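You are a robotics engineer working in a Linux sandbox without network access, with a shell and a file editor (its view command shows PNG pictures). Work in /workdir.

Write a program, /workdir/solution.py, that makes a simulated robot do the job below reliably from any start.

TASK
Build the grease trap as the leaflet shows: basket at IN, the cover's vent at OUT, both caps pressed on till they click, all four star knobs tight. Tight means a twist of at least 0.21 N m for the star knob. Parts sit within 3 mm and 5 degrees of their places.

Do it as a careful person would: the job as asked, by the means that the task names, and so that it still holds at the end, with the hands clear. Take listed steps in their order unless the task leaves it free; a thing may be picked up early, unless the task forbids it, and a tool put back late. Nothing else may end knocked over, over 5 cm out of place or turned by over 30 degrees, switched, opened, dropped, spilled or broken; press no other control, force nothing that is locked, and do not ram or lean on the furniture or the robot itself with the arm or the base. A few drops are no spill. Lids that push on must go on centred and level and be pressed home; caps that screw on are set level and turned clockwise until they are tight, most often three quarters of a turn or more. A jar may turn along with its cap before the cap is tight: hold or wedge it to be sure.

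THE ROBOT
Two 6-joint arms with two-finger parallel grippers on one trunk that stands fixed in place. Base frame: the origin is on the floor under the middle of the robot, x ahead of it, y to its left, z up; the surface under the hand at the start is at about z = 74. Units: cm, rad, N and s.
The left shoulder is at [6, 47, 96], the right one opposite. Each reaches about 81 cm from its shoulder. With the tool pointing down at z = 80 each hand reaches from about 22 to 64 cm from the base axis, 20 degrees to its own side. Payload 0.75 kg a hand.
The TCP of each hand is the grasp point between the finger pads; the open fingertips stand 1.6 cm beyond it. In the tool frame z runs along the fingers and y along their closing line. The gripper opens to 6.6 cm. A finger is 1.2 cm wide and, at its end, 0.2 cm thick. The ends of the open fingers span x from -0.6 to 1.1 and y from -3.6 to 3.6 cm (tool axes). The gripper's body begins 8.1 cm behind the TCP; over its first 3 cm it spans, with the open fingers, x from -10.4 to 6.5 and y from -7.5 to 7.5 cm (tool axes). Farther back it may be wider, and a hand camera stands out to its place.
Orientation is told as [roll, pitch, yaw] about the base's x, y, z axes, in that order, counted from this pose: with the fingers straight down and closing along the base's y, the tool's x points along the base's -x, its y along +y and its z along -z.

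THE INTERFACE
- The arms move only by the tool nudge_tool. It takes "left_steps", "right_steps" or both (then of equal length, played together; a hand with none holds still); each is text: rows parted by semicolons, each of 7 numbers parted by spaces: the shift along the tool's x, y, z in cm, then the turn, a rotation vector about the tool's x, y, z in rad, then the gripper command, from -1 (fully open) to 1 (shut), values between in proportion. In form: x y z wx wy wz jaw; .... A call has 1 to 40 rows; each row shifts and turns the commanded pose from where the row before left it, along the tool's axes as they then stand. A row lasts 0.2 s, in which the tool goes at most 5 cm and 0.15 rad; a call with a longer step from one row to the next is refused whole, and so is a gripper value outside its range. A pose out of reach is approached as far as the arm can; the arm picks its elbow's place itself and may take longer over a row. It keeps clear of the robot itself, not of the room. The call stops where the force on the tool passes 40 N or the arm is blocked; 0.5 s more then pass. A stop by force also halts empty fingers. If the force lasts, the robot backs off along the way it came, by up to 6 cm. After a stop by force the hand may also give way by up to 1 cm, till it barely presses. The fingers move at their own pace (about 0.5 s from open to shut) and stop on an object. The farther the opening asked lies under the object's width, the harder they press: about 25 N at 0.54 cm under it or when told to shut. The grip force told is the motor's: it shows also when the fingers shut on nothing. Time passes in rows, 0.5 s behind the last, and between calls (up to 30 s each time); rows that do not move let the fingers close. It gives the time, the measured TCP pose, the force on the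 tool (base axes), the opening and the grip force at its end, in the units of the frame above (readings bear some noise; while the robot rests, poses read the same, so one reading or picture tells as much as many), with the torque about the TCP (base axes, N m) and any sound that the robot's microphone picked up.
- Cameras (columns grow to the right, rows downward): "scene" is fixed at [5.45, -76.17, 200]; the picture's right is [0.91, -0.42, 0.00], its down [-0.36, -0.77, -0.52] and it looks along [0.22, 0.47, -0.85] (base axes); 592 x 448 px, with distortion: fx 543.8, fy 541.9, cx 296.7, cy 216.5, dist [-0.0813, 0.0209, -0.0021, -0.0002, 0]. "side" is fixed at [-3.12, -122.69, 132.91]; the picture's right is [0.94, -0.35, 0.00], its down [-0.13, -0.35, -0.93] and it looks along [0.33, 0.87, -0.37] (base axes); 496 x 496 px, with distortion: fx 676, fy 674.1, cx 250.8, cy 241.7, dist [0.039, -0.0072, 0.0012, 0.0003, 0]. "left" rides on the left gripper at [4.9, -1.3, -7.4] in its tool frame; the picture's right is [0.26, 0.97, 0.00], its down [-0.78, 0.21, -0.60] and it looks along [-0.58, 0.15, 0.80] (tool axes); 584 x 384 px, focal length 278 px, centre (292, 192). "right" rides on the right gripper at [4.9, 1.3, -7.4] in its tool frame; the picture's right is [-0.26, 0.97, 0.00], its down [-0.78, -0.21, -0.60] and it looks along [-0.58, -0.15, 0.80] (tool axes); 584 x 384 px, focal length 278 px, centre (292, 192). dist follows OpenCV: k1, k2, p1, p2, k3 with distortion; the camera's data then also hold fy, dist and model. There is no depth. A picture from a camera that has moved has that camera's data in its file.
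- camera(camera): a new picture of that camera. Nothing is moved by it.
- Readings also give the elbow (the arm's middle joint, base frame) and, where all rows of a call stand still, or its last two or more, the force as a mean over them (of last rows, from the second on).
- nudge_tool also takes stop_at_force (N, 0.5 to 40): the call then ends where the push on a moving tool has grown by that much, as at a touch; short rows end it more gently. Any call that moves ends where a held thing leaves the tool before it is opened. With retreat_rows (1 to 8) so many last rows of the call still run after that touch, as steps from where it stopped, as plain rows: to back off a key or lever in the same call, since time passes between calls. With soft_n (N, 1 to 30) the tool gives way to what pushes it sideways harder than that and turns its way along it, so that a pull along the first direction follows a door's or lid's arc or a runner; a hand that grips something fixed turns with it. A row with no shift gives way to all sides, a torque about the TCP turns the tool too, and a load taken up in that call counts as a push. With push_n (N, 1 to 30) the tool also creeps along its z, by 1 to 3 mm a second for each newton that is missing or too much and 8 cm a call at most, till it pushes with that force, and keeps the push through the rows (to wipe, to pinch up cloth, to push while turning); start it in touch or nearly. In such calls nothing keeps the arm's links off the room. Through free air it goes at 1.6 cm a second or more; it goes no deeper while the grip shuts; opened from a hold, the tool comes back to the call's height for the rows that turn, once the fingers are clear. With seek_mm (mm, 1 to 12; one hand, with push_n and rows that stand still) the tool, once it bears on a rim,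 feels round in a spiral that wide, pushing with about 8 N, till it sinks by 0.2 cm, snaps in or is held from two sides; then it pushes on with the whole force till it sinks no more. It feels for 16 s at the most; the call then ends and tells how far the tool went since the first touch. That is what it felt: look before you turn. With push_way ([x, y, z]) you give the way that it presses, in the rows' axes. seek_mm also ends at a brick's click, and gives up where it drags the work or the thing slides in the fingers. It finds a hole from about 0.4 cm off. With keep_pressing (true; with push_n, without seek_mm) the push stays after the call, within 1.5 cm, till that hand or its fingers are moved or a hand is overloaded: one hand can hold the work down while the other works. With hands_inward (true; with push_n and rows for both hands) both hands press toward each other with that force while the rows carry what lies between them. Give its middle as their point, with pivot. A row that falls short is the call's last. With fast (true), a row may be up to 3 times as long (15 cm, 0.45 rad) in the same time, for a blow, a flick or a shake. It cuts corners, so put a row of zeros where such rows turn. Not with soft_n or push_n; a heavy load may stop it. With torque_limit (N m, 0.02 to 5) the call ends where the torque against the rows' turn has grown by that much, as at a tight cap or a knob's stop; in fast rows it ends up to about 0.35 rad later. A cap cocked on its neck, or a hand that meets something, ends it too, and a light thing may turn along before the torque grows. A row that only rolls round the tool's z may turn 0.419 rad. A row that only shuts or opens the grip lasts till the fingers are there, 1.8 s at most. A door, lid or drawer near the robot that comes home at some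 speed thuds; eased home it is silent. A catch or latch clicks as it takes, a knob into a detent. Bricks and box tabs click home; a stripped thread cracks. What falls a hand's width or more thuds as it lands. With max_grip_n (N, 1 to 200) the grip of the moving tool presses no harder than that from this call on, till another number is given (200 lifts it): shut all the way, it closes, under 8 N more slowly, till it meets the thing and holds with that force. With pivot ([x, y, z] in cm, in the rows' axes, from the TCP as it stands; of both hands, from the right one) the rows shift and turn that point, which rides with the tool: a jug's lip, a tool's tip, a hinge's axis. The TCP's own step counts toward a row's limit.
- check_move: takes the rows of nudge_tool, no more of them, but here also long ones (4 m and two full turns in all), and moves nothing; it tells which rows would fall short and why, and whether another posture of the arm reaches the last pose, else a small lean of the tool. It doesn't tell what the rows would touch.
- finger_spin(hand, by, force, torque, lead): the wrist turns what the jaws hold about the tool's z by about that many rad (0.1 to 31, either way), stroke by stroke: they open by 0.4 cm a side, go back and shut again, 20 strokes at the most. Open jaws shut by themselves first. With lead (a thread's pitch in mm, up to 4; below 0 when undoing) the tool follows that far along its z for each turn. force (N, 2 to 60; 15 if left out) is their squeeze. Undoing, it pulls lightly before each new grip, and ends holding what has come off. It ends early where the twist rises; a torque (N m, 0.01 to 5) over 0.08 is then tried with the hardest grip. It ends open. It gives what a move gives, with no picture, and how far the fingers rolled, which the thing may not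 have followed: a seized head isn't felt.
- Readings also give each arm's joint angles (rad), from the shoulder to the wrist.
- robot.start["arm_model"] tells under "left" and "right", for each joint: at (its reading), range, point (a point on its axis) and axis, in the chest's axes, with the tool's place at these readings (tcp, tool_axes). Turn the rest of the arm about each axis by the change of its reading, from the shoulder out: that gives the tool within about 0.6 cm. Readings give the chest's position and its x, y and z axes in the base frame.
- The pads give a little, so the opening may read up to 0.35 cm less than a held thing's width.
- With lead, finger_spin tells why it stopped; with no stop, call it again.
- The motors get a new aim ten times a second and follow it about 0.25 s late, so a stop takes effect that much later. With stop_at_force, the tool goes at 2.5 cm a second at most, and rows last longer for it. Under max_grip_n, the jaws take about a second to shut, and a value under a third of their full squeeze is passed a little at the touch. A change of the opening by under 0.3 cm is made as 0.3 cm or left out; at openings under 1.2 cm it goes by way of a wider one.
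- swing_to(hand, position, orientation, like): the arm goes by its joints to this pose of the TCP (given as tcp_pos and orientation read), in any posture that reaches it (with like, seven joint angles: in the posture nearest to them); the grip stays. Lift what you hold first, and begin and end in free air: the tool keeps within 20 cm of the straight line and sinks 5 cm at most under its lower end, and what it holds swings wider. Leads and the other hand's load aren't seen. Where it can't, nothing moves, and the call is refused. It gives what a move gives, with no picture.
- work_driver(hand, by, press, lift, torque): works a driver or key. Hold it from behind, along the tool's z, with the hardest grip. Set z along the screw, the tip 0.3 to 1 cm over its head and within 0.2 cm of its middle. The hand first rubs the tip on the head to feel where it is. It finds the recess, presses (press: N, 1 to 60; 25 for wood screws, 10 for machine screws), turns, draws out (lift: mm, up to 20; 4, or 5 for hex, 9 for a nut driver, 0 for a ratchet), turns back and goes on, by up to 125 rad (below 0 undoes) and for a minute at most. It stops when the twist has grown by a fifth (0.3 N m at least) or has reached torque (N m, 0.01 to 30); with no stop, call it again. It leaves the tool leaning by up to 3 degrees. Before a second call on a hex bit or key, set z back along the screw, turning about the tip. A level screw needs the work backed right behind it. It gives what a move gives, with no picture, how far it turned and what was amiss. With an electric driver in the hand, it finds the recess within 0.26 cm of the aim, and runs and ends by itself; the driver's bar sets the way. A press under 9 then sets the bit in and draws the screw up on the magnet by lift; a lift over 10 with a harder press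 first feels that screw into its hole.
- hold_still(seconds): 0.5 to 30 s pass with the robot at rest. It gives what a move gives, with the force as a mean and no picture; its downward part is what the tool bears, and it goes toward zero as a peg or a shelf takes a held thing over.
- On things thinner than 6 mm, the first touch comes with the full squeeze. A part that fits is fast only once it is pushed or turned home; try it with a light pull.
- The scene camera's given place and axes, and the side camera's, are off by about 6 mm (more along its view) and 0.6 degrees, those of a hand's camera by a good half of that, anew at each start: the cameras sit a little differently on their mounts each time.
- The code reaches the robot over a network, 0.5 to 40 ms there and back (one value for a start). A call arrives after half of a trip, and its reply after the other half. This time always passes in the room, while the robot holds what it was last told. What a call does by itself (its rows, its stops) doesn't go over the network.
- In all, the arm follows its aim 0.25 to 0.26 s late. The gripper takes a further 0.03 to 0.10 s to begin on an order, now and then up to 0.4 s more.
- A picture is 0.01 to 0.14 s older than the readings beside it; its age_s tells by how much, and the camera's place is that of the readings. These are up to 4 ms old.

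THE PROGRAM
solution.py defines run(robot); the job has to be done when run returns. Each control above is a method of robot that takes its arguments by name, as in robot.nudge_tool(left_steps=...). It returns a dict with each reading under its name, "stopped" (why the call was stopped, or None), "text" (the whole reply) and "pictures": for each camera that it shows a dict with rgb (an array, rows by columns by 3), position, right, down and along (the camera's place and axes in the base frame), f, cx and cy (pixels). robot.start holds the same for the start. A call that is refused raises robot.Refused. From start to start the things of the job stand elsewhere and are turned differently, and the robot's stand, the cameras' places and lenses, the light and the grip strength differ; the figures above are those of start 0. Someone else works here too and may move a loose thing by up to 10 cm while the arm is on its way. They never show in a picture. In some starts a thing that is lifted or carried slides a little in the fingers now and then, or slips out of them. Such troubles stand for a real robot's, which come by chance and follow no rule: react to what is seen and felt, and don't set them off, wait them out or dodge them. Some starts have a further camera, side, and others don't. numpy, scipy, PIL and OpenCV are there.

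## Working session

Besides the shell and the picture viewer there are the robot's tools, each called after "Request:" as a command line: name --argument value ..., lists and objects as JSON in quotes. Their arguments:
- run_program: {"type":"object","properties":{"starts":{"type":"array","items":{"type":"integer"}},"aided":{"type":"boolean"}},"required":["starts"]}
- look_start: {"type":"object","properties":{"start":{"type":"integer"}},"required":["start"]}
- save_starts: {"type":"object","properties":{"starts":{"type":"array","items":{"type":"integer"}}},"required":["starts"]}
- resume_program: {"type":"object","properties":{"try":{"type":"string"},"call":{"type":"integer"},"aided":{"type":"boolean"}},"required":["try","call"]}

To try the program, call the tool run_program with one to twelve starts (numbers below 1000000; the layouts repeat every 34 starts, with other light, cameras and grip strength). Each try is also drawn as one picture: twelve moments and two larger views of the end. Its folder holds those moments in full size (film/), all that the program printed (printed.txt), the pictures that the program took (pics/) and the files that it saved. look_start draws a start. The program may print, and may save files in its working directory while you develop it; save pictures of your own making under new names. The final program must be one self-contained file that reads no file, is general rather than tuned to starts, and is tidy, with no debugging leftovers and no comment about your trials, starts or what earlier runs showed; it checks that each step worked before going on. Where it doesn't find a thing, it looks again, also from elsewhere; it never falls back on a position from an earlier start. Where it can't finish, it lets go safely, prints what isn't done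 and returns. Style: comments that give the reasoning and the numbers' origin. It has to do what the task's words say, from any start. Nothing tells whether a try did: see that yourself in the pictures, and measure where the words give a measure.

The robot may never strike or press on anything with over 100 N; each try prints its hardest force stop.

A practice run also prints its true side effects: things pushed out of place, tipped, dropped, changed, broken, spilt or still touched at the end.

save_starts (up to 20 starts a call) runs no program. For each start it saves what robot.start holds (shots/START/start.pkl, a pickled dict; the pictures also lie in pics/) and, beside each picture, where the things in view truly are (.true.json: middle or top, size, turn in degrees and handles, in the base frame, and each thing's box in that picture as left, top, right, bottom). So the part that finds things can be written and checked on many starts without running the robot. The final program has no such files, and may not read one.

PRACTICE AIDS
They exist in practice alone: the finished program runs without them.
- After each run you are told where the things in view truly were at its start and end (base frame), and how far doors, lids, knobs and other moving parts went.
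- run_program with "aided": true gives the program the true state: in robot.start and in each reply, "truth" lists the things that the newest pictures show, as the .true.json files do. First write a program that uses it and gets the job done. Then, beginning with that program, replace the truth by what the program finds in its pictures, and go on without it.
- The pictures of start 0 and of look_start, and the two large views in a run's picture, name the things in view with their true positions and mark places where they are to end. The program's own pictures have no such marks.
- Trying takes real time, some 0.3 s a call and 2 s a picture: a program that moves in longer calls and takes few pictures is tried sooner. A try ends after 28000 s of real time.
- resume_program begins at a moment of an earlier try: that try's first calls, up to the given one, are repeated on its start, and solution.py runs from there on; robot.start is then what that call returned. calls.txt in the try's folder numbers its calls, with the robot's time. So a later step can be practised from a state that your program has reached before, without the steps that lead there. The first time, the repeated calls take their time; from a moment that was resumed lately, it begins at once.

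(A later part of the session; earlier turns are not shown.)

```bash
cd /workdir; cat dev/m4_vision.py dev/m5_arm.py
```

```text
from m2_shape import *
# ======================================================================================
# Seeing: a shape's pose is found by laying its edges on the edges of a picture.
# ======================================================================================


class View:
    """One picture, free of distortion, with the pose of its camera (x right, y down, z along)."""

    def __init__(self, picture, pose=None):
        rgb = np.ascontiguousarray(picture["rgb"])
        self.f = np.array([picture["f"], picture.get("fy", picture["f"])])
        self.centre = np.array([picture["cx"], picture["cy"]]) - 0.5      # pixel i spans i to i + 1
        if "dist" in picture:
            K = np.array([[self.f[0], 0, self.centre[0]], [0, self.f[1], self.centre[1]], [0, 0, 1]])
            rgb = cv2.undistort(rgb, K, np.array(picture["dist"], float))
        self.rgb = rgb.astype(np.float32)
        self.size = np.array(rgb.shape[1::-1])
        told = frame(np.c_[picture["right"], picture["down"], picture["along"]], picture["position"])
        self.pose = frame(rot(rotvec(told)), told[:3, 3]) if pose is None else pose
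        self.free = np.ones(rgb.shape[:2], bool)        # False where the fingers are
        self.arm = self.colours = None
        # Colour gradients at twice the resolution, as a share of the brightness around them, so that
        # edges count alike in light and shade.
        fine = cv2.GaussianBlur(cv2.resize(self.rgb, None, fx=2, fy=2, interpolation=cv2.INTER_CUBIC), (0, 0), 1.2)
        gx, gy = (cv2.Sobel(fine, cv2.CV_32F, *d, ksize=1) for d in ((1, 0), (0, 1)))
        mean = np.full((1, 3), 1 / 3, np.float32)
        self.tensor = cv2.merge([cv2.transform(g, mean) for g in (gx * gx, gx * gy, gy * gy)])
        self.light = cv2.GaussianBlur(cv2.transform(self.rgb, mean), (0, 0), 3) + 40

    def project(self, points):
        local = apply(inv(self.pose), points)
        return local[..., :2] / np.maximum(local[..., 2:], 0.5) * self.f + self.centre

    def rays(self, pixels):
        pixels = np.asarray(pixels, float)
        local = np.concatenate([(pixels - self.centre) / self.f, np.ones(pixels.shape[:-1] + (1,))], -1)
        return local @ self.pose[:3, :3].T

    def on_plane(self, pixels, z):
        rays = self.rays(pixels)
        return self.pose[:3, 3] + rays * (z - self.pose[2, 3]) / np.minimum(rays[..., 2:], -1e-3)

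    def shows(self, pixels, rim=3):
        inside = ((pixels >= rim) & (pixels < self.size - 1 - rim)).all(-1)
        index = np.clip(np.rint(pixels), 0, self.size - 1).astype(int)
        return inside & self.free[index[..., 1], index[..., 0]]

    def silhouette(self, bodies):
        """The pixels that convex bodies cover, each given by its corners."""
        mask = np.zeros(self.free.shape, np.uint8)
        for corners in bodies:
            if ((corners - self.pose[:3, 3]) @ self.pose[:3, 2]).max() > 0.5:
                cv2.fillConvexPoly(mask, cv2.convexHull(np.rint(self.project(corners)).astype(np.int32)), 1)
        return mask

    def blank(self, bodies, rim):
        self.free &= cv2.dilate(self.silhouette(bodies), np.ones((2 * rim + 1, 2 * rim + 1), np.uint8)) == 0

    def blank_balls(self, balls):
        depth = (balls[:, :3] - self.pose[:3, 3]) @ self.pose[:3, 2]
        free = self.free.astype(np.uint8)
        for ball, pixel, z in zip(balls, self.project(balls[:, :3]), depth):
            if z > ball[3] + 1:
                cv2.circle(free, np.rint(pixel).astype(int).tolist(), int(self.f[0] * ball[3] / z) + 2, 0, -1)
        self.free = free > 0

    def hidden(self, points, things, grow=0.0):
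        """Which points lie behind one of the things, given as (shape, pose)."""
        eye = self.pose[:3, 3]
        rays = points - eye
        length = np.linalg.norm(rays, axis=1)
        hidden = np.zeros(len(points), bool)
        for shape, T in things:
            to = apply(T, shape.middle) - eye
            along = np.clip(rays @ to / length, 0, length)
            near = np.flatnonzero(~hidden & (to @ to - 2 * along * (rays @ to) / length + along ** 2
                                             < (shape.radius + abs(grow)) ** 2))
            if len(near):
                back = inv(T)
                met = shape.entry(apply(back, eye), apply(back, points[near]), grow)
                hidden[near] = met < 1 - max(grow, 0) * 3 / length[near]
        return hidden

    def visible_edges(self, shape, T, others=()):
        """Indices into shape.edges of the samples that the picture should show."""
        points, tangents = shape.edges(apply(inv(T), self.pose[:3, 3]))
        points, tangents = apply(T, points), tangents @ T[:3, :3].T
        rays = points - self.pose[:3, 3]
        index = np.flatnonzero(self.shows(self.project(points)) & (rays @ self.pose[:3, 2] > 2)
                               & (np.abs((unit(rays) * tangents).sum(1)) < 0.97))
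        index = index[~self.hidden(points[index], [(shape, T)], -0.012)]
        index = index[~self.hidden(points[index], others, 0.05)]
        return index, points[index], tangents[index]

    def normals(self, points, tangents):
        """Pixels of edge samples, their normals there, and the move along these for a cm in space."""
        pixels = self.project(points)
        along = unit(self.project(points + 0.01 * tangents) - pixels)
        normals = np.c_[along[:, 1], -along[:, 0]]
        depth = (points - self.pose[:3, 3]) @ self.pose[:3, 2]
        local = np.c_[normals * self.f, -(normals * (pixels - self.centre)).sum(1)] / depth[:, None]
        return pixels, normals, local @ self.pose[:3, :3].T

    def peaks(self, pixels, normals, reach):
        """Edges of the picture that cross the normals: strength (0 to 1) and offset, per half pixel."""
        offsets = np.arange(-2 * reach - 1, 2 * reach + 2) / 2
        at = (pixels[:, None] + offsets[:, None] * normals[:, None]).astype(np.float32)
        side = np.c_[-normals[:, 1], normals[:, 0]].astype(np.float32)[:, None]
        tensor = sum(cv2.remap(self.tensor, 2 * (at + s * side) + 0.5, None, cv2.INTER_LINEAR)
                     for s in (-1.2, 0, 1.2)) / 3
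        nx, ny = normals.T.astype(np.float32)
        across = (tensor * np.c_[nx * nx, 2 * nx * ny, ny * ny][:, None]).sum(2)
        lengthwise = tensor[..., 0] + tensor[..., 2] - across
        slope = np.sqrt(np.maximum(across, 0))
        before, here, after = slope[:, :-2], slope[:, 1:-1], slope[:, 2:]
        # A true edge runs the way the model's does; 4 % of the brightness per pixel counts as half sure.
        light = cv2.remap(self.light, at, None, cv2.INTER_LINEAR, borderMode=cv2.BORDER_REPLICATE)
        clear = np.sqrt(np.maximum(across - 4 * lengthwise, 0)) / light
        clear = (clear * self.shows(at, 1))[:, 1:-1]
        strength = clear ** 2 / (clear ** 2 + 0.04 ** 2) * ((here >= before) & (here > after))
        between = np.clip(0.25 * (before - after) / np.minimum(before - 2 * here + after, -1e-6), -0.25, 0.25)
        return strength, offsets[1:-1] + between


def edge_samples(shape, T, views, others, most):
    """The visible edge samples in each view, and how far a step of the pose moves them across, in pixels."""
    samples = []
    for view in views:
        _, points, tangents = view.visible_edges(shape, T, others)
        if len(points) > most:
            keep = np.linspace(0, len(points) - 1, most).astype(int)
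            points, tangents = points[keep], tangents[keep]
        if len(points):
            pixels, normals, slopes = view.normals(points, tangents)
            samples.append((view, pixels, normals, np.c_[slopes, np.cross(points - T[:3, 3], slopes)]))
    return samples


def search(shape, T, cov, views, others, starts, keep):
    """The best few poses within the spread cov about T.

    For steps this small every edge sample just slides along its normal, so the picture is read once, along
    these normals, and many starting poses climb at the same time on ever less blurred copies of it."""
    samples = edge_samples(shape, T, views, others, 350)
    if not samples:
        return []
    J = np.vstack([s[3] for s in samples]).astype(np.float32)
    reach = int(np.clip(2.7 * np.percentile(np.sqrt(((J @ cov) * J).sum(1)), 85) + 3, 5, 60))
    strength = np.vstack([view.peaks(pixels, normals, reach)[0] for view, pixels, normals, _ in samples])
    offsets = (np.arange(strength.shape[1], dtype=np.float32) - 2 * reach) / 2
    rows = np.arange(len(J)) * strength.shape[1]
    JJ = (J[:, :, None] * J[:, None]).reshape(-1, 36)
    prior = np.linalg.inv(cov)
    steps = np.random.default_rng(0).standard_normal((starts, 6)) @ np.linalg.cholesky(cov).T
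    steps[0] = 0
    for blur in np.geomspace(max(reach / 7, 1.3), 0.9, 4):
        kernel = np.exp(-0.5 * (np.arange(-int(6 * blur), int(6 * blur) + 1) / (2 * blur)) ** 2)[None]
        mass, pull = (cv2.filter2D(a, -1, kernel, borderType=cv2.BORDER_CONSTANT).ravel()
                      for a in (strength, strength * offsets))
        for _ in range(5):
            slide = steps.astype(np.float32) @ J.T
            at = rows + np.clip(np.rint(2 * slide + 2 * reach), 0, 4 * reach).astype(int)
            near = np.maximum(mass[at], 0) * (np.abs(slide) < reach)
            weight = near / (near + 0.3) / (near + 0.3) / (6 * blur ** 2)
            A = (weight * near @ JJ).reshape(-1, 6, 6) + prior
            steps = np.linalg.solve(A, (weight * pull[at] @ J)[..., None])[..., 0]
    score = np.minimum(near, 1).sum(1) - 2 * ((steps @ prior) * steps).sum(1)
    best = []
    for k in np.argsort(-score):
        if all(np.percentile(np.abs(slide[k] - slide[j]), 85) > 2 for j in best):
            best.append(k)
            if len(best) == keep:
                break
    return [moved(T, steps[k]) for k in best]


def refine(shape, T, mean, cov, views, others):
    """Pull the shape's edges onto the nearest ones in the pictures, to a fraction of a pixel."""
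    prior = np.linalg.inv(cov)
    for blurs in ((2.0, 1.6, 1.3, 1.0), (1.2, 0.9, 0.7, 0.7, 0.7)):
        samples = edge_samples(shape, T, views, others, 700)
        if not samples:
            return None
        J = np.vstack([s[3] for s in samples])
        strength, offsets = (np.vstack(a) for a in zip(*(v.peaks(p, n, 5) for v, p, n, _ in samples)))
        step, home = np.zeros(6), step_to(T, mean)
        for blur in blurs:
            near = strength * np.exp(-0.5 * ((offsets - (J @ step)[:, None]) / blur) ** 2)
            mass = near.sum(1)
            # Samples of one edge err together, so each counts as if it were off by 1.2 pixels.
            weight = 1 / (mass + 0.2) / 1.2 ** 2
            info = (J * (weight * mass)[:, None]).T @ J
            step = np.linalg.solve(info + prior, J.T @ (weight * (near * offsets).sum(1)) + prior @ home)
        T = moved(T, step)
    off = step_to(mean, T)
    share = np.minimum(mass, 1).mean()
    return SimpleNamespace(pose=T, info=info, cov=np.linalg.inv(info + prior), share=share, count=len(J),
                           score=len(J) * (share - 0.25) - off @ prior @ off)


def fit(shape, T, cov, views, others=(), starts=48, keep=3):
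    """The pose of a shape that is expected at T with the spread cov. `share` of its edges were found."""
    best = None
    for rough in search(shape, T, cov, views, others, starts, keep) if starts else [T]:
        found = refine(shape, rough, T, cov, views, others)
        if found and (best is None or found.score > best.score):
            best = found
    return best
from m4_vision import *
from m3_parts import *
# ======================================================================================
# The arms. Lengths and ranges are those of robot.start["arm_model"], the hand's from its pictures.
# ======================================================================================
DOWN = np.diag([-1.0, 1.0, -1.0])               # the tool's axes at orientation [0, 0, 0]
UPPER_ARM, FOREARM, HAND, KINK = 30.58, 30.0, 20.0, 0.1958
# The joints: waist, shoulder, elbow, forearm roll, wrist pitch, hand roll. The limits keep clear of the stops,
# of the stretched elbow and of the straight wrist, where small moves of the tool need large ones of the joints.
LOWEST = np.array([-2.0, -1.6, KINK + 0.40, -2.3, 0.22, -2.92])
HIGHEST = np.array([2.4, 1.14, 2.85, 2.3, 2.08, 2.92])
# Friction holds each joint this far (rad) behind its aim, as seen in slow moves to and fro.
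PLAY = np.array([5.0, 11.8, 6.8, 2.3, 2.0, 4.5]) / 1000
OPEN = 6.6


def chain(side, q):
    """The tool's pose, and a point on and the way of each joint's axis; side is 1 for right, -1 for left."""
    waist = rot(Z * side * q[0])
    shoulder = np.array([6, -47 * side, 96.0])
    elbow = shoulder + waist @ [UPPER_ARM * np.sin(q[1] + KINK), 0, UPPER_ARM * np.cos(q[1] + KINK)]
    forearm = waist @ rot(Y * (q[1] + q[2])) @ rot(Z * side * q[3])
    wrist = elbow + FOREARM * forearm[:, 2]
    hand = forearm @ rot(Y * q[4]) @ rot(Z * side * q[5])
    axes = [side * Z, waist[:, 1], waist[:, 1], side * forearm[:, 2], forearm[:, 1], side * hand[:, 2]]
    return (frame(hand, wrist + HAND * hand[:, 2]), np.array([shoulder, shoulder, elbow, wrist, wrist, wrist]),
            np.array(axes))


def angles(side, T):
    """Joint angles, elbow up, for tool poses (..., 4, 4); beyond reach the elbow comes out straight."""
    wrist = T[..., :3, 3] - HAND * T[..., :3, 2] - [6, -47 * side, 96]
    length = np.linalg.norm(wrist, axis=-1)
    waist = np.arctan2(wrist[..., 1], wrist[..., 0])
    lean = np.arctan2(np.hypot(wrist[..., 0], wrist[..., 1]), wrist[..., 2])
    upper, fore = (np.arccos(np.clip((a * a + length ** 2 - b * b) / (2 * a * length), -1, 1))
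                   for a, b in ((UPPER_ARM, FOREARM), (FOREARM, UPPER_ARM)))
    c, s = np.cos(waist)[..., None], np.sin(waist)[..., None]
    out, across, up = c * T[..., 0, :3] + s * T[..., 1, :3], c * T[..., 1, :3] - s * T[..., 0, :3], T[..., 2, :3]
    c, s = np.cos(lean + fore)[..., None], np.sin(lean + fore)[..., None]
    under, along = c * out - s * up, s * out + c * up
    return np.stack([side * waist, lean - upper - KINK, upper + fore + KINK,
                     side * np.arctan2(across[..., 2], under[..., 2]), np.arccos(np.clip(along[..., 2], -1, 1)),
                     side * np.arctan2(along[..., 1], -along[..., 0])], -1)


def finger_outline(side, opening, z, x0, x1, inner, outer):
    return [(x, side * (opening / 2 + y), z) for x, y in ((x1, inner), (x1, outer), (x0, outer), (x0, inner))]


# Cross sections of a finger: z, x from and to, and its inner and outer face counted from the pad.
FINGER = ((1.59, -0.03, 0.98, 0, 0.11), (-3.0, -1.7, 1.85, 0.457, 2.24), (-4.3, -2.3, 2.4, 0.55, 2.95),
          (-6.6, -2.65, 2.65, 0.7, 2.95))


def finger_solids(opening):
    return [Solid(finger_outline(s, opening, *a), finger_outline(s, opening, *b), drawn=False)
            for s in BOTH for a, b in zip(FINGER, FINGER[1:])]


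def finger_tips(opening):
    """The tapered ends of the fingers, by which a hand's camera finds its own place on the hand."""
    solids = finger_solids(opening)[::3]
    return Shape(solids, 0.15, [line for s in solids for line in (*zip(*s.ends), s.ends[0][[0, 3]])])


def finger_balls():
    """The shut fingers as balls (x, y, z, radius), as wide at their ends as the pads are."""
    balls, z = [], 1.5
    sections = np.array(FINGER)[::-1].T
    while z > -7.5:
        x0, x1, inner, outer = (np.interp(z, sections[0], column) for column in sections[1:])
        x0, x1, r = min(x0, -0.6), max(x1, 1.1), max(outer - inner, 0.2) / 2
        balls += [(x, s * (inner + r), z, r) for s in BOTH
                  for x in np.linspace(x0 + r, x1 - r, int((x1 - x0) / max(2 * r, 0.45)) + 1)]
        z -= max(1.5 * r, 0.35)
    return np.array(balls)


FINGER_BALLS = finger_balls()
# Behind the fingers: their rail, the camera, the bracket opposite it, and the wrist.
BODY_BALLS = np.array([(x, y, -10.0, 2.1) for x in (-1.3, 1.3) for y in np.linspace(-5.6, 5.6, 5)]
                      + [(4.7, y, z, 2.1) for y in (-1.5, 1.5) for z in (-8.4, -11.0)]
                      + [(x, y, -11.0, 2.9) for x in (-7.7, -4.5) for y in (-2.2, 2.2)]
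                      + [(0, 0, z, 4.0) for z in (-13.5, -17.0, -20.5)])


def hand_balls(opening):
    return np.vstack([FINGER_BALLS + np.outer(np.sign(FINGER_BALLS[:, 1]), [0, opening / 2, 0, 0]), BODY_BALLS])


def placed(balls, poses):
    """Balls at each of these poses: (..., balls, 4)."""
    points = balls[:, :3] @ np.swapaxes(poses[..., :3, :3], -1, -2) + poses[..., None, :3, 3]
    return np.concatenate([points, np.broadcast_to(balls[:, 3:], points.shape[:-1] + (1,))], -1)


# Ways of looking: straight down and from up to 60 degrees aside, each in 16 rolls.
GAZES = np.array([frame(rot(lean * DEG * rot(Z * way) @ X) @ DOWN @ rot(Z * roll))
                  for lean, ways in ((0, 1), (15, 6), (30, 12), (45, 16), (60, 16))
                  for way in np.arange(ways) * 2 * np.pi / ways for roll in np.arange(16) * np.pi / 8])


class Arm:
    """One arm. The motors' readings are off by a few degrees, but by the same few all through a run:
    with `offsets` added they give the true joint angles `q` and the true pose `tool`."""

    def __init__(self, robot, name):
        self.robot, self.name, self.side = robot, name, 1 if name == "right" else -1
        self.shoulder = np.array([6, -47 * self.side, 96.0])
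        self.offsets, self.calibrated = np.zeros(6), False
        self.lag = np.zeros(6)                  # how far each joint's aim is ahead of the joint
        self.jaw = OPEN                         # the opening asked for
        self.held = self.hold = None            # the thing in the fingers, and its pose in the tool's frame
        self.width = 0.0                        # the opening at which the fingers met it
        self.note(robot.start)
        self.target = self.q
        self.told_mount = inv(self.read) @ View(robot.start["pictures"][name]).pose
        self.mount = self.told_mount

    def note(self, reply):
        self.reply = reply
        orientation = Rotation.from_euler("xyz", reply[self.name + "_orientation"]).as_matrix()
        self.read = frame(orientation @ DOWN, reply[self.name + "_tcp_pos"])
        self.opening = reply[self.name + "_opening"]
        self.force = np.array(reply[self.name + "_ft_force"])

    @property
    def q(self):
        return angles(self.side, self.read) + self.offsets

    @property
    def tool(self):
        return chain(self.side, self.q)[0]

    def joints(self, T):
        return angles(self.side, T)

    def margin(self, T):
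        """How far (rad) the joints are from their limits at these poses; below 0 they are out of reach."""
        q = self.joints(T) - self.offsets
        return np.minimum(q - LOWEST, HIGHEST - q).min(-1)

    def viewpoints(self, spot, distance):
        """Tool poses in reach that show the spot between the fingertips, 11 degrees above the picture's middle."""
        poses = shift(spot) @ GAZES @ shift(-distance * Z) @ turn(-0.2 * X) @ inv(self.mount)
        return poses[self.margin(poses) > 0.1]

    def balls(self, path):
        """The arm and what it holds, as balls, at each of these postures."""
        hand = hand_balls(self.opening if self.held else max(self.opening, self.jaw))
        if self.held:
            hand = np.vstack([hand, placed(self.held.kind.balls, self.hold)])
        tools, points, _ = zip(*(chain(self.side, q) for q in path))
        shares = np.linspace(0, 1, 5, endpoint=False)[:, None]
        links = [np.vstack([a + shares * (b - a) for a, b in (p[1:3], p[2:4])])[2:] for p in points]
        return np.concatenate([placed(hand, np.array(tools)), np.pad(links, ((0, 0), (0, 0), (0, 1)),
                                                                     constant_values=4.0)], 1)

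    def picture(self):
        picture = self.robot.camera(camera=self.name)["pictures"][self.name]
        view = View(picture)
        self.read = view.pose @ inv(self.told_mount)
        view.arm, view.read, view.opening = self, self.read, self.opening
        self.pose_view(view)
        return view

    def pose_view(self, view):
        """Give a picture of this arm its true camera pose, and blank out the fingers."""
        view.tool = chain(self.side, angles(self.side, view.read) + self.offsets)[0]
        view.pose = view.tool @ self.mount
        view.free[:] = True
        view.blank([apply(view.tool, solid.corners) for solid in finger_solids(view.opening)], 3)

    def send(self, rows, **options):
        """Rows of shift and turn, at most 40 to a call, till one is stopped."""
        jaw = 1 - 2 * self.jaw / OPEN
        lines = [" ".join(f"{v:.5f}" for v in (*row, jaw)) for row in rows]
        for k in range(0, len(lines), 40):
            self.note(self.robot.nudge_tool(**{self.name + "_steps": ";".join(lines[k:k + 40])}, **options))
            if self.reply["stopped"]:           # the robot then aims where it is
                self.target, self.lag = self.q, np.zeros(6)
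                return False
        return True

    def follow(self, path, pace=3.0, bound=False, **options):
        """Go through joint angles at `pace` cm a row. Each joint's aim leads by the play on the side it moves
        to; so the tool arrives within about a millimetre instead of a centimetre. A hand that is `bound` by
        what it touches goes on from its last target, else its push would add up. False if it was stopped."""
        start = self.target if bound else self.q
        path = np.array([start, *path])
        lags, last = [self.lag], start
        for q in path[1:]:
            moves = np.abs(q - last) > 0.0008           # half a step of the encoders
            lags.append(np.where(moves, np.sign(q - last) * PLAY, lags[-1]))
            last = np.where(moves, q, last)
        aims = path - self.offsets + lags
        # Time the rows by the larger of the tool's way and turn; the last ones slow down, so nothing overshoots.
        poses = [chain(self.side, q)[0] for q in aims]
        gaps = [max(norm(b[:3, 3] - a[:3, 3]) / pace, norm(rotvec(inv(a) @ b)) / (0.045 * pace), 1e-6)
                for a, b in zip(poses, poses[1:])]
        times = np.r_[0, np.cumsum(gaps)]
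        ends = [t for t in (0.45, times[-1] - 0.6, times[-1] - 0.15) if 0 < t < times[-1] > 1.2] + [times[-1]]
        if times[-1] > 1.2:
            ends = [*np.linspace(ends[0], ends[1], int(ends[1] - ends[0]) + 2), *ends[2:]]
        rows, pose = [], poses[0]
        for t in ends:
            aim = chain(self.side, [np.interp(t, times, column) for column in aims.T])[0]
            step = inv(pose) @ aim
            parts = int(max(norm(step[:3, 3]) / 4.9, norm(rotvec(step)) / 0.148)) + 1
            spin = rotvec(step) / parts
            rows += [np.r_[rot(-k * spin) @ step[:3, 3] / parts, spin] for k in range(parts)]
            pose = aim
        done = self.send(rows + [np.zeros(6)], **options)
        # A joint that has not stirred has taken up only as much play as its aim has moved.
        stuck = (np.abs(self.q - start) < 0.002) & (np.abs(path - start).max(0) < 0.02)
        if done:
            self.lag = np.clip(lags[-1] + stuck * (path[-1] - self.q), -PLAY, PLAY)
            self.target = path[-1] + lags[-1] - self.lag
        return done

    def move(self, *poses, bound=False, **options):
        """Straight lines through these poses."""
        poses = lines_through(chain(self.side, self.target)[0] if bound else self.tool, *poses)
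        if self.margin(poses[-1]) < -0.15:
            raise Setback(f"the {self.name} arm does not reach that far")
        return self.follow(self.joints(poses), bound=bound, **options)

    def settle(self, T, within=0.08, point=(0, 0, 0)):
        """Correct the pose till this point of the tool is within so many cm of its place."""
        for _ in range(4):
            if norm(apply(self.tool, point) - apply(T, point)) < within and norm(rotvec(inv(T) @ self.tool)) < 0.01:
                break
            self.follow([self.joints(T)], pace=1.0)

    def push(self, force, **options):
        """Press straight down with this force. True if a click was heard."""
        lower = chain(self.side, self.joints(shift(-0.5 * Z) @ self.tool) - self.offsets)[0]
        self.send([np.zeros(6)] * 10, push_n=force, push_way=unit((inv(self.read) @ lower)[:3, 3]).tolist(), **options)
        self.target, self.lag = self.q, np.zeros(6)
        return "click" in self.reply["text"]

    def still_holds(self):
        return self.opening > max(0.6 * self.width, self.width - 0.8)

    def grip(self, opening):
        self.jaw = opening
        self.send([np.zeros(6)] * 2)


def lines_through(*poses, every=1.5):
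    """Poses along straight lines through these, the first left out."""
    out = []
    for A, B in zip(poses, poses[1:]):
        step = step_to(A, B)
        n = int(max(norm(step[:3]) / every, norm(step[3:]) / (0.07 * every))) + 1
        out += [moved(A, step * (k + 1) / n) for k in range(n)]
    return np.array(out)
```

```bash
cd /workdir; cat dev/m6_calib.py dev/m7_find.py
```

```text
from m5_arm import *
# ======================================================================================
# Calibration: what the motors' readings are off by, from how things at rest look out of several postures.
# ======================================================================================


def loosened(info, floor):
    """Information that is nowhere surer than the covariance `floor` allows."""
    return info @ np.linalg.inv(np.eye(6) + floor @ info)


class Calibration:
    """Least squares over both arms' joint offsets and camera mounts and the poses of some landmarks."""

    def __init__(self, arms):
        self.arms, self.marks, self.sightings = arms, [], []
        self.mounts = []
        for arm in arms:
            # The camera sees its own fingers, and so where it truly sits on the hand.
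            view = View(arm.robot.start["pictures"][arm.name], arm.told_mount)
            found = fit(finger_tips(arm.opening), np.eye(4), spread(0.35, 0.35, 0.35, 0.35), [view])
            arm.mount = inv(found.pose) @ arm.told_mount
            self.mounts.append((arm.mount, np.linalg.inv(found.cov + spread(0.03, 0.03, 0.1, 0.1))))
        self.solve()

    def add_mark(self, shape, pose, cov):
        self.marks.append(SimpleNamespace(shape=shape, pose=pose, first=pose, sure=np.linalg.inv(cov)))
        self.solve()
        return self.marks[-1]

    def slopes(self, view, mark):
        """The camera's pose, and how each unknown moves the landmark as this camera places it."""
        arm, at = view.arm, mark.pose[:3, 3]
        tool, points, axes = chain(arm.side, angles(arm.side, view.read) + arm.offsets)
        camera, R = tool @ arm.mount, tool[:3, :3]
        J = np.zeros((6, 24 + 6 * len(self.marks)))
        k, m = 12 * self.arms.index(arm), 24 + 6 * [other is mark for other in self.marks].index(True)
        J[:, k:k + 6] = np.c_[np.cross(axes, at - points), axes].T
        J[:3, k + 6:k + 9] = R
        J[:, k + 9:k + 12] = np.c_[np.cross(R.T, at - camera[:3, 3]), R.T].T
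        J[:, m:m + 6] = -np.eye(6)
        return camera, J

    def solve(self):
        for _ in range(4):
            priors = []
            for arm, (mount, sure) in zip(self.arms, self.mounts):
                priors += [(np.diag(1 / (np.array([2, 2, 2, 3, 3, 3]) * DEG) ** 2), -arm.offsets),
                           (sure, step_to(arm.mount, mount))]
            priors += [(mark.sure, step_to(mark.pose, mark.first)) for mark in self.marks]
            A, b = block_diag(*(sure for sure, _ in priors)), np.concatenate([sure @ off for sure, off in priors])
            for seen in self.sightings:
                camera, J = self.slopes(seen, seen.mark)
                off, sure = step_to(camera @ seen.pose, seen.mark.pose), in_axes(seen.sure, camera)
                sure = sure / (1 + seen.doubt / 20)         # a wrong fit soon counts for little
                seen.doubt = off @ in_axes(seen.sure, camera) @ off
                A, b = A + J.T @ sure @ J, b + J.T @ sure @ off
            self.cov = np.linalg.inv(A)
            steps = iter((self.cov @ b).reshape(-1, 6))
            for arm in self.arms:
                arm.offsets, arm.mount = arm.offsets + next(steps), moved(arm.mount, next(steps))
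            for mark in self.marks:
                mark.pose = moved(mark.pose, next(steps))

    def look_for(self, mark, view, others=()):
        """Fit a landmark within what is still unknown."""
        view.arm.pose_view(view)
        J = self.slopes(view, mark)[1]
        cov = J @ self.cov @ J.T + spread(0.15, 0.15, 0.3, 0.3)
        return fit(mark.shape, mark.pose, cov, [view], others, starts=200 if cov[0, 0] + cov[1, 1] > 2 else 48)

    def add(self, mark, view, found):
        back = inv(view.pose)
        # The arm's model itself is good to about half a millimetre and a tenth of a degree.
        sure = in_axes(loosened(found.info, spread(0.05, 0.05, 0.1, 0.1)), back)
        self.sightings.append(SimpleNamespace(mark=mark, arm=view.arm, read=view.read, pose=back @ found.pose,
                                              sure=sure, doubt=0.0))
        self.solve()
from m6_calib import *
# ======================================================================================
# Finding: a part's colour tells where it is, its outline how it lies, its edges the exact pose.
# ======================================================================================


def rest_poses(shape, turns):
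    """The ways in which a shape with this many like sides can lie on the plane z = 0."""
    grid = shape.middle + shape.half * np.random.default_rng(0).uniform(-1, 1, (20000, 3))
    weight = grid[shape.depth(grid) > 0].mean(0)
    planes = ConvexHull(shape.corners).equations
    heights = -(planes[:, :3] @ weight + planes[:, 3])
    downs, poses = [], []
    for k in np.argsort(heights):
        down = planes[k, :3]
        # It stays on a face if its centre of weight is over that face, or all but.
        if ((planes[:, :3] @ (weight + heights[k] * down) + planes[:, 3]).max() < 0.02
                and all(down @ rot(Z * n * 2 * np.pi / turns) @ d < 0.97 for d in downs for n in range(turns))):
            downs.append(down)
            axis = unit(np.cross(down, -Z)) if abs(down[2]) < 0.9999 else X
            poses.append(frame(rot(axis * np.arccos(np.clip(-down[2], -1, 1))), -planes[k, 3] * Z))
    return poses


class Kind:
    """What a sort of thing looks like. It is the same after 1 / turns of a turn about its z."""

    def __init__(self, name, colour, turns, tumbles=True, painted=None):
        self.name, self.colour, self.turns, self.shape = name, colour, turns, SHAPES[name]
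        self.rests = rest_poses(self.shape, turns) if tumbles else [np.eye(4)]
        self.bodies = [solid.corners for solid in self.shape.solids]
        self.painted = painted or self.bodies
        # For keeping clear of other things: points 1.2 cm apart on its edges, and 2.5 cm apart in between.
        grids = np.vstack([list(product(*(np.linspace(a, b, int((b - a) / 2.5) + 2) for a, b in zip(c.min(0), c.max(0)))))
                           for c in self.bodies])
        points = np.vstack([self.shape.points, grids[self.shape.depth(grids) > -0.01]])
        self.balls = np.pad(points[np.unique(np.floor(points / 1.2), axis=0, return_index=True)[1]], ((0, 0), (0, 1)))


def rack_slot(k):
    return shift(RACK_SLOTS[k], 7.5, 0.8)


RACK_STAND = shift(-8.0, -9.0, 2.0)
PLATES = ("weir plate", "weir plate", "scum plate", "scum plate")       # as they come in the rack
SHAPES["full rack"] = Shape(SHAPES["rack"].solids + [Solid(*(apply(rack_slot(k), end) for end in solid.ends))
                                                     for k, name in enumerate(PLATES)
                                                     for solid in SHAPES[name].solids], 0.7)
KINDS = {kind.name: kind for kind in (
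    Kind("tank", "blue", 1, False, [solid.corners for solid in (box(-13, 13, -8, 8, 0, RIM),
                                                                 box(-13, 13, -9.9, 9.9, RIM - 0.4, RIM))]),
    Kind("closed tank", "blue", 1, False), Kind("cover", "blue", 1, False),
    Kind("full rack", "yellow", 1, False, [solid.corners for solid in SHAPES["full rack"].solids[-6:]]),
    Kind("rack", "plywood", 1, False), Kind("board", "plywood", 2, False),
    Kind("basket", "orange", 2), Kind("weir plate", "pale", 2), Kind("scum plate", "yellow", 2),
    Kind("inlet pipe", "grey", 2), Kind("outlet tee", "dark", 1), Kind("star knob", "dark", 6),
    Kind("rodding cap", "red", 12), Kind("vent cap", "green", 12))}


def in_work_area(points):
    """The hands reach no farther; the leaflet and the box of cloths with their like colours lie beyond."""
    return (points[..., 0] > 20) & (points[..., 0] < 77) & (np.abs(points[..., 1]) < 72)


def colours(view):
    """Masks by colour ratios, which neither shade nor exposure changes. The limits lie midway between the
    kit's colours; the greys are told from the table's wood as this picture shows it."""
    r, g, b = np.log(cv2.GaussianBlur(view.rgb, (0, 0), 0.8) + 10).transpose(2, 0, 1)
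    red, blue, warm, value = r - g, b - g, r - b, view.rgb.mean(2)
    masks = {"blue": binary_fill_holes(warm < -0.2),            # tank and cover bear white labels
             "green": (red < -0.2) & (blue < -0.2), "red": (red > 0.5) & (blue > -0.35 * red),
             "orange": (red > 0.33) & (blue < -0.3 * red) & (blue > -1.9 * red),
             "yellow": (red > 0) & (blue < -0.5) & (blue < -2.3 * red)}
    spots = view.on_plane(np.indices(value.shape)[::-1].transpose(1, 2, 0), TABLE)
    wood = view.free & in_work_area(spots) & (warm > 0.15) & (warm < 0.65) & (red > 0) & (value > 60)
    tone, light = (np.percentile(warm[wood], 40), np.percentile(value[wood], 60)) if wood.any() else (0.25, 180)
    wood &= (warm > 0.62 * tone) & (value > 0.6 * light)
    wood = cv2.morphologyEx(wood.astype(np.uint8), cv2.MORPH_OPEN, np.ones((5, 5), np.uint8))
    table = np.zeros_like(wood)                 # the floor beyond it is grey as well
    if wood.any():
        cv2.fillConvexPoly(table, cv2.convexHull(cv2.findNonZero(wood)), 1)
        masks["plywood"] = (wood > 0) & (cv2.blur(blue, (5, 5)) < np.percentile(blue[wood > 0], 75) - 0.07)
    masks["table"] = table > 0
    plain = masks["table"] & (warm > -0.2) & (red > -0.2) & (red < 0.3)
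    masks["grey"] = plain & ((warm < 0.45 * tone) | (warm < 0.9 * tone) & (value < 0.58 * light))
    masks["dark"], masks["pale"] = masks["grey"] & (value < 0.8 * light), masks["grey"] & (value > 0.6 * light)
    return masks


class Outlines:
    """Where a picture has a kind's colour, and where it would if the thing were there."""

    def __init__(self, view, kind, others):
        self.view, self.kind = view, kind
        if view.colours is None:
            view.colours = colours(view)
        solids = [apply(T, solid.corners) for shape, T in others for solid in shape.solids
                  if np.ptp(solid.corners, axis=0)[:2].min() < 27]         # things lie on the boards, not behind
        self.known = view.free & (cv2.dilate(view.silhouette(solids), np.ones((5, 5), np.uint8)) == 0)
        if kind.colour in ("dark", "grey", "pale"):
            self.known &= view.colours["table"]
        self.mask = self.known & view.colours.get(kind.colour, False)

    def match(self, T):
        """The share of the outline at T that can be seen, and how well this and the colour cover each other."""
        outline = self.view.silhouette([apply(T, corners) for corners in self.kind.painted])
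        rim = 2 * int(0.2 * np.sqrt(outline.sum())) + 1
        around = cv2.dilate(outline, np.ones((rim, rim), np.uint8)) > 0
        seen = self.known & (outline > 0)
        return seen.sum() / max(outline.sum(), 1), (seen & self.mask).sum() / max((seen | around & self.mask).sum(), 1)

    def guesses(self, near=None):
        """For each patch of colour, the poses at rest whose outlines match it best."""
        view, kind = self.view, self.kind
        corners = np.vstack(kind.painted)
        middle, radius = (corners.min(0) + corners.max(0)) / 2, norm(np.ptp(corners, axis=0)) / 2
        floor = TABLE + (0.0 if kind.name.endswith(("tank", "rack", "board")) else 0.4)
        rests = [(n, turn(Z * yaw) @ rest) for n, rest in enumerate(kind.rests)
                 for yaw in np.arange(0, 2 * np.pi / (kind.turns if abs(rest[2, 2]) > 0.99 else 1) - 0.01, np.pi / 12)]
        joined = cv2.dilate(self.mask.astype(np.uint8), np.ones((31, 31) if kind.colour == "plywood" else (3, 3)))
        count, labels, stats, centres = cv2.connectedComponentsWithStats(joined)
        for k in 1 + np.argsort(-stats[1:, cv2.CC_STAT_AREA]):
            spot = view.on_plane(centres[k], floor + apply(kind.rests[0], middle)[2])
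            size = radius * view.f[0] / ((spot - view.pose[:3, 3]) @ view.pose[:3, 2])
            blob = self.mask & (labels == k)
            if (not in_work_area(spot) or not 0.25 * size ** 2 < blob.sum() < 9 * size ** 2 or size < 5
                    or near is not None and norm(spot[:2] - near[:2]) > radius + 2):
                continue
            # Patch and outlines are drawn at a scale that makes the thing 40 pixels across.
            scale = 20 / size
            warp = np.c_[scale * np.eye(2), 48 - scale * centres[k]]
            patch, known = (cv2.warpAffine(cv2.GaussianBlur(a.astype(np.float32), (0, 0), 0.4 / scale), warp, (97, 97))
                            for a in (blob, self.known))
            scored = []
            for n, rest in rests:
                height = floor + apply(rest, middle)[2]
                at = view.on_plane(centres[k], height) - rest[:3, :3] @ middle
                outline = np.zeros((61, 61), np.uint8)
                for body in kind.painted:
                    pixels = (view.project(body @ rest[:3, :3].T + at) - centres[k]) * scale + 30
                    cv2.fillConvexPoly(outline, cv2.convexHull(np.rint(16 * pixels).astype(np.int32)), 1, shift=4)
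                both, seen = (cv2.matchTemplate(a, outline.astype(np.float32), cv2.TM_CCORR) for a in (patch, known))
                overlaps = both / (seen + patch.sum() - both + 0.1 * (outline.sum() - seen))
                for _ in range(4 if blob.sum() > 1.15 * outline.sum() / scale ** 2 else 1):     # two things as one patch
                    _, overlap, _, best = cv2.minMaxLoc(overlaps)
                    cv2.circle(overlaps, best, 4, 0, -1)
                    at = view.on_plane(centres[k] + (np.array(best) - 18) / scale, height) - rest[:3, :3] @ middle
                    scored.append((overlap, n, frame(rest[:3, :3], at)))
            scored.sort(key=lambda entry: -entry[0])
            room = [10] if len(kind.rests) == 1 else [2] * len(kind.rests)
            for overlap, n, T in scored:
                if room[n] and overlap > max(0.3, 0.78 * scored[0][0]):
                    room[n] -= 1
                    yield T


def find(kind, views, others, near=None, hint=None):
    """The best fit of a thing of this kind, none of the others, that the first view shows; or None.
    `near` limits the search to that place, and `hint` is a pose to try besides those at rest."""
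    view, best = views[0], None
    outlines = Outlines(view, kind, others)
    cov = spread(0.3 + 0.05 * kind.shape.radius, 0.4, 7 if len(kind.rests) > 1 else 1, 7)
    if view.arm is None:
        cov = cov + spread(0.8, 0.5, 0.7, 0)
    elif not view.arm.calibrated:
        cov = cov + spread(2, 2, 4, 0)
    for T in [*([] if hint is None else [hint]), *outlines.guesses(near)]:
        found = fit(kind.shape, T, cov, views, others, keep=2)
        if found and found.count > 25:
            seen, overlap = outlines.match(found.pose)
            # A small round part looks much the same from all sides; it is more likely to stand than to lie.
            found.merit = found.share * overlap ** 0.5 * min(seen / 0.6, 1) * (1 if tilt_of(found.pose) < 0.5 else 0.87)
            if found.share > 0.35 and seen > 0.35 and overlap > 0.35 and (best is None or found.merit > best.merit):
                best = found
    return best
```

```bash
cd /workdir; cat dev/m8_world.py
```

```text
from m7_find import *
# ======================================================================================
# The world: where everything is, how to look at it, and how to get there without touching anything.
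# ======================================================================================
PARKED = np.array([-0.9, -0.35, 2.0, 0, 1.3, 0])        # beside the table, out of the other arm's way
ABOUT_FACE = turn(np.pi * Z)
FARTHEST = 80.0                                         # the leaflet and the box of cloths stand beyond this x


class Thing:
    def __init__(self, name, pose):
        self.name, self.kind, self.shape, self.pose = name, KINDS[name], SHAPES[name], pose
        self.seat = None                        # its pose in the tank's frame, once it is built in
        self.misses = []                        # grasps that have failed on it

    @property
    def middle(self):
        return apply(self.pose, self.shape.middle)


class World:
    def __init__(self, robot):
        self.robot = robot
        self.arms = self.left, self.right = Arm(robot, "left"), Arm(robot, "right")
        self.calibration = Calibration(self.arms)
        self.things, self.tank, self.scene = [], None, None
        self.table = self.stations = self.station_costs = None
        self.floor = TABLE + 18                 # till all has been seen, stay well above the tank's height

    def other(self, arm):
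        return self.right if arm is self.left else self.left

    def named(self, *names):
        return [thing for thing in self.things if thing.name in names]

    def others(self, *without):
        """Shapes and poses of the things, but for these."""
        for arm in self.arms:
            if arm.held:
                arm.held.pose = arm.tool @ arm.hold
        return [(thing.shape, thing.pose) for thing in self.things if thing not in without]

    def set_tank(self, pose):
        self.tank.pose = pose
        for thing in self.things:
            if thing.seat is not None:
                thing.pose = pose @ thing.seat

    # ---- keeping clear ----

    def gaps(self, balls, things, floor=None):
        """How far each ball stays from the table and from these things, told up to 3 cm."""
        points, radii = balls[..., :3].reshape(-1, 3), balls[..., 3].ravel()
        gaps = np.minimum(points[:, 2] - radii - (self.floor if floor is None else floor), 3.0)
        for shape, T in things:
            local = apply(inv(T), points)
            near = np.flatnonzero((np.abs(local - shape.middle) - shape.half).max(1) - radii < gaps)
            gaps[near] = np.minimum(gaps[near], -shape.depth(local[near]) - radii[near])
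        return gaps.reshape(balls.shape[:-1])

    def room(self, arm, path):
        """The least gap at each posture. The other arm is given 2 cm more than the things."""
        balls, partner = arm.balls(path), self.other(arm)
        gaps = self.gaps(balls, self.others(arm.held)).min(1)
        return np.minimum(gaps, between(balls, partner.balls([partner.q])[0]) - 2)

    def route(self, arm, goal):
        """A free way by the joints to this posture, rising as little as it has to at either end; or None."""
        def raised(q, height):
            T = shift(height * Z) @ chain(arm.side, q)[0]
            inward = unit((arm.shoulder - T[:3, 3]) * [1, 1, 0])
            poses = np.array([shift(cm * inward) @ T for cm in range(25)])
            return arm.joints(poses[np.argmax(arm.margin(poses) > 0)]) if height else q

        start, best = arm.q, (-1.0, None)
        for up, down in sorted(product((0, 4, 8, 13, 19), repeat=2), key=sum):
            corners = [start, raised(start, up), raised(goal, down), goal]
            path = np.vstack([start, *(np.linspace(a, b, int(np.abs((b - a) * [55, 55, 45, 20, 20, 8]).max() / 1.5) + 2)[1:]
                                       for a, b in zip(corners, corners[1:]))])
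            balls = arm.balls(path)
            way = np.r_[0, np.cumsum(np.linalg.norm(np.diff(balls[..., :3], axis=0), axis=2).max(1))]
            gaps = self.room(arm, path)
            # The arm cuts corners by about 1 cm, so ask for 2.2; the ends may be tighter, and open up from there.
            needs = np.minimum(2.2, np.minimum(min(gaps[0], 0.7 * gaps[0]) + 0.08 * way,
                                               min(gaps[-1], 0.7 * gaps[-1]) + 0.08 * (way[-1] - way)))
            out = balls[..., 0].max(1)
            spare = min((gaps - needs).min(), max(FARTHEST, out[0] + 1, out[-1] + 1) - out.max())
            if spare > -0.05:
                return path[1:]
            if spare > best[0] and gaps[1:-1].min() > min(0.2, gaps[0], gaps[-1]):
                best = spare, path[1:]
        return best[1]

    def go(self, arm, goal):
        """Take the arm to a posture or a pose of its tool."""
        goal = arm.joints(goal) if goal.ndim == 2 else goal
        path = self.route(arm, goal)
        if path is None and np.abs(self.other(arm).q - PARKED).max() > 0.2 and not self.other(arm).held:
            self.go(self.other(arm), PARKED)
            path = self.route(arm, goal)
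        if path is None:
            raise Setback(f"no free way for the {arm.name} arm")
        if not arm.follow(path, pace=3.0 if arm.held else 4.0):
            raise Setback(f"the {arm.name} arm was stopped: {arm.reply['stopped']}")

    # ---- looking ----

    def picture(self, arm):
        view, partner = arm.picture(), self.other(arm)
        balls = partner.balls([partner.q])[0]
        view.blank_balls(balls[balls[:, 3] > 0] + [0, 0, 0, 0.15])
        return view

    def look(self, arm, spot, distance, cost, target=None, keep_off=None):
        """Go to the free viewpoint with the least cost(ways of looking, postures), and take a picture."""
        poses = arm.viewpoints(spot, distance)
        eyes, postures = (poses @ arm.mount)[:, :3, 3], arm.joints(poses)
        costs = cost(unit(spot - eyes), postures) + 0.25 * (np.abs(postures - arm.q) * [1, 1, 1, 1, 1, 0.4]).max(1)
        costs += np.maximum(np.abs(postures[:, 3]) - 1.2, 0)            # a forearm that is rolled far sticks out
        for shape, T in self.others(target, self.other(arm).held):
            costs += 2 * (shape.entry(apply(inv(T), spot), apply(inv(T), eyes)) < 1)
        arm.jaw = OPEN
        for k in np.argsort(costs)[:150]:
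            if (self.room(arm, postures[[k]])[0] > 2.0 and arm.balls(postures[[k]])[..., 0].max() < FARTHEST - 4
                    and (keep_off is None or between(arm.balls(postures[[k]]), keep_off)[0] > 4.5)):
                self.go(arm, postures[k])
                return self.picture(arm)
        raise Setback(f"the {arm.name} hand has no place to look from")

    def look_down(self, arm, spot, distance, target=None, unlike=None):
        """Look from above, or from 30 degrees aside of an earlier view, which tells the distance."""
        def cost(ways, _):
            lean = np.arccos(-ways[:, 2])
            if unlike is None:
                return lean
            return 0.6 * lean + 2 * np.maximum(0.55 - np.arccos(np.clip(ways @ unit(spot - unlike.pose[:3, 3]), -1, 1)), 0)
        return self.look(arm, spot, distance, cost, target)

    def sweep(self, arms, around):
        """Pictures of the table by these arms, beginning with the parts of it that lie nearest to a point."""
        spots = [(arm, np.array([x, -arm.side * y, TABLE + 1])) for arm in arms
                 for x in (38, 60) for y in (3, 26, 50)]
        for arm, spot in sorted(spots, key=lambda entry: norm(entry[1] - around)):
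            self.make_way(arm, spot)
            yield self.look_down(arm, spot, 40)

    def make_way(self, arm, spot):
        """Park the other arm if it is about this spot."""
        partner = self.other(arm)
        if not partner.held and norm((partner.tool[:3, 3] - spot)[:2]) < 42:
            self.go(partner, PARKED)

    # ---- the first look round ----

    def calibrate(self):
        """Find the tank, and let both arms look at it out of six postures that differ as much as they can."""
        for arm in self.arms:
            arm.follow(np.linspace(arm.q, PARKED, 12)[1:], pace=4.5)
        shape, middle = SHAPES["tank"], np.array([48, 0, TABLE + 7])
        self.scene = View(self.robot.camera(camera="scene")["pictures"]["scene"])
        for view in concat([self.scene], self.sweep(self.arms, middle)):
            found = find(KINDS["tank"], [view], [])
            if found and found.share > 0.4:
                break
        else:
            raise Setback("the tank is nowhere to be seen")
        mark = None
        for arm in self.arms:
            used, seen = [], 0

            def cost(ways, postures):
                apart = [np.linalg.norm((postures - q) * [2, 2, 2, 1, 1.5, 0.7], axis=1) for q in used]
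                return np.arccos(-ways[:, 2]) - (np.min(apart, 0) if used else 0) + (np.abs(postures[:, 5]) > 2.2)

            self.go(self.other(arm), PARKED)
            while seen < 6:
                if len(used) > 14:
                    raise Setback(f"the {arm.name} camera does not make out the tank")
                if mark is None:
                    mark = self.calibration.add_mark(shape, level(found.pose, STAND), spread(2.5, 0.15, 0.1, 4))
                    votes = 0
                view = self.look(arm, apply(mark.pose, 7 * Z), 37, cost)
                used.append(arm.q)
                found = self.calibration.look_for(mark, view)
                if found and found.share > 0.33:
                    # Only the ribs and the cradle tell IN from OUT, so all pictures vote on that.
                    same, other = (fit(shape, found.pose @ way, spread(0.3, 0.3, 0.5, 0.5), [view])
                                   for way in (np.eye(4), ABOUT_FACE))
                    votes += same.score - other.score
                    if other.score > same.score:
                        same = other
                        same.pose = other.pose @ ABOUT_FACE
                    self.calibration.add(mark, view, same)
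                    seen += 1
                elif found := find(KINDS["tank"], [view], []):      # it has been moved
                    mark = None
            arm.calibrated = True
        self.tank = Thing("tank", mark.pose if votes > 0 else mark.pose @ ABOUT_FACE)
        self.things = [self.tank]

    def survey(self, arm, names):
        """Look over this arm's side of the table till one thing has been found for each name."""
        views, names = [], list(names)
        for view in self.sweep([arm], np.array([45, -40 * arm.side, TABLE])):
            views.append(view)
            if len(views) < 4:
                continue
            for name in list(names):
                others, large = self.others(), SHAPES[name].radius > 15
                fits = [find(KINDS[name], [v], others) for v in views + [self.scene] * int(large)]
                for found in sorted(filter(None, fits), key=lambda f: -f.merit):
                    cov = spread(1.3, 0.4, 1, 2) if large else spread(0.5, 0.5, 6, 5)
                    found = fit(SHAPES[name], found.pose, cov, views, others)
                    if found and found.share > 0.38:
                        self.add(name, found.pose)
                        names.remove(name)
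                        break
            if not names:
                break
        return names

    def look_round(self):
        """Find the whole kit. Each half comes on a board of its own; what is not there is sought on the other side."""
        self.calibrate()
        missing = self.survey(self.right, ["full rack", "basket", "outlet tee"])
        missing = self.survey(self.left, ["cover", "board", "rodding cap", "vent cap", *["star knob"] * 4, *missing])
        for arm in (self.right, self.left):
            missing = missing and self.survey(arm, missing)
        if set(missing) - {"board"}:
            raise Setback(f"not found: {', '.join(missing)}")
        self.floor = TABLE
        self.outline_table()

    def outline_table(self):
        """The table is sure to be under all that lies on it; the boards keep 4 cm from its edge."""
        points = [apply(thing.pose, thing.shape.solids[0].corners * 1.2) for thing in self.named("rack", "board")]
        self.table = ConvexHull(np.vstack([*points, *(thing.middle for thing in self.things)])[:, :2]).equations

    def add(self, name, pose):
        if name != "full rack":
            self.things.append(Thing(name, level(pose) if name == "board" else pose))
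            return
        rack = level(pose)
        new = [Thing("inlet pipe", rack @ RACK_STAND), *(Thing(n, rack @ rack_slot(k)) for k, n in enumerate(PLATES))]
        self.things += [Thing("rack", rack), *new]


def between(balls, fixed):
    """For each set of balls, its least gap to the fixed ones. The fingers' many small balls are thinned out."""
    balls, fixed = (b[..., (b.reshape(-1, *b.shape[-2:])[0, :, 3] > 1) | (np.arange(b.shape[-2]) % 5 == 0), :]
                    for b in (balls, fixed))
    apart = np.linalg.norm(balls[..., None, :3] - fixed[:, :3], axis=-1) - balls[..., None, 3] - fixed[:, 3]
    return apart.min((-1, -2))


def level(T, z=TABLE):
    """The nearest pose that stands on the table."""
    return flat(T[0, 3], T[1, 3], z, yaw_of(T))
```

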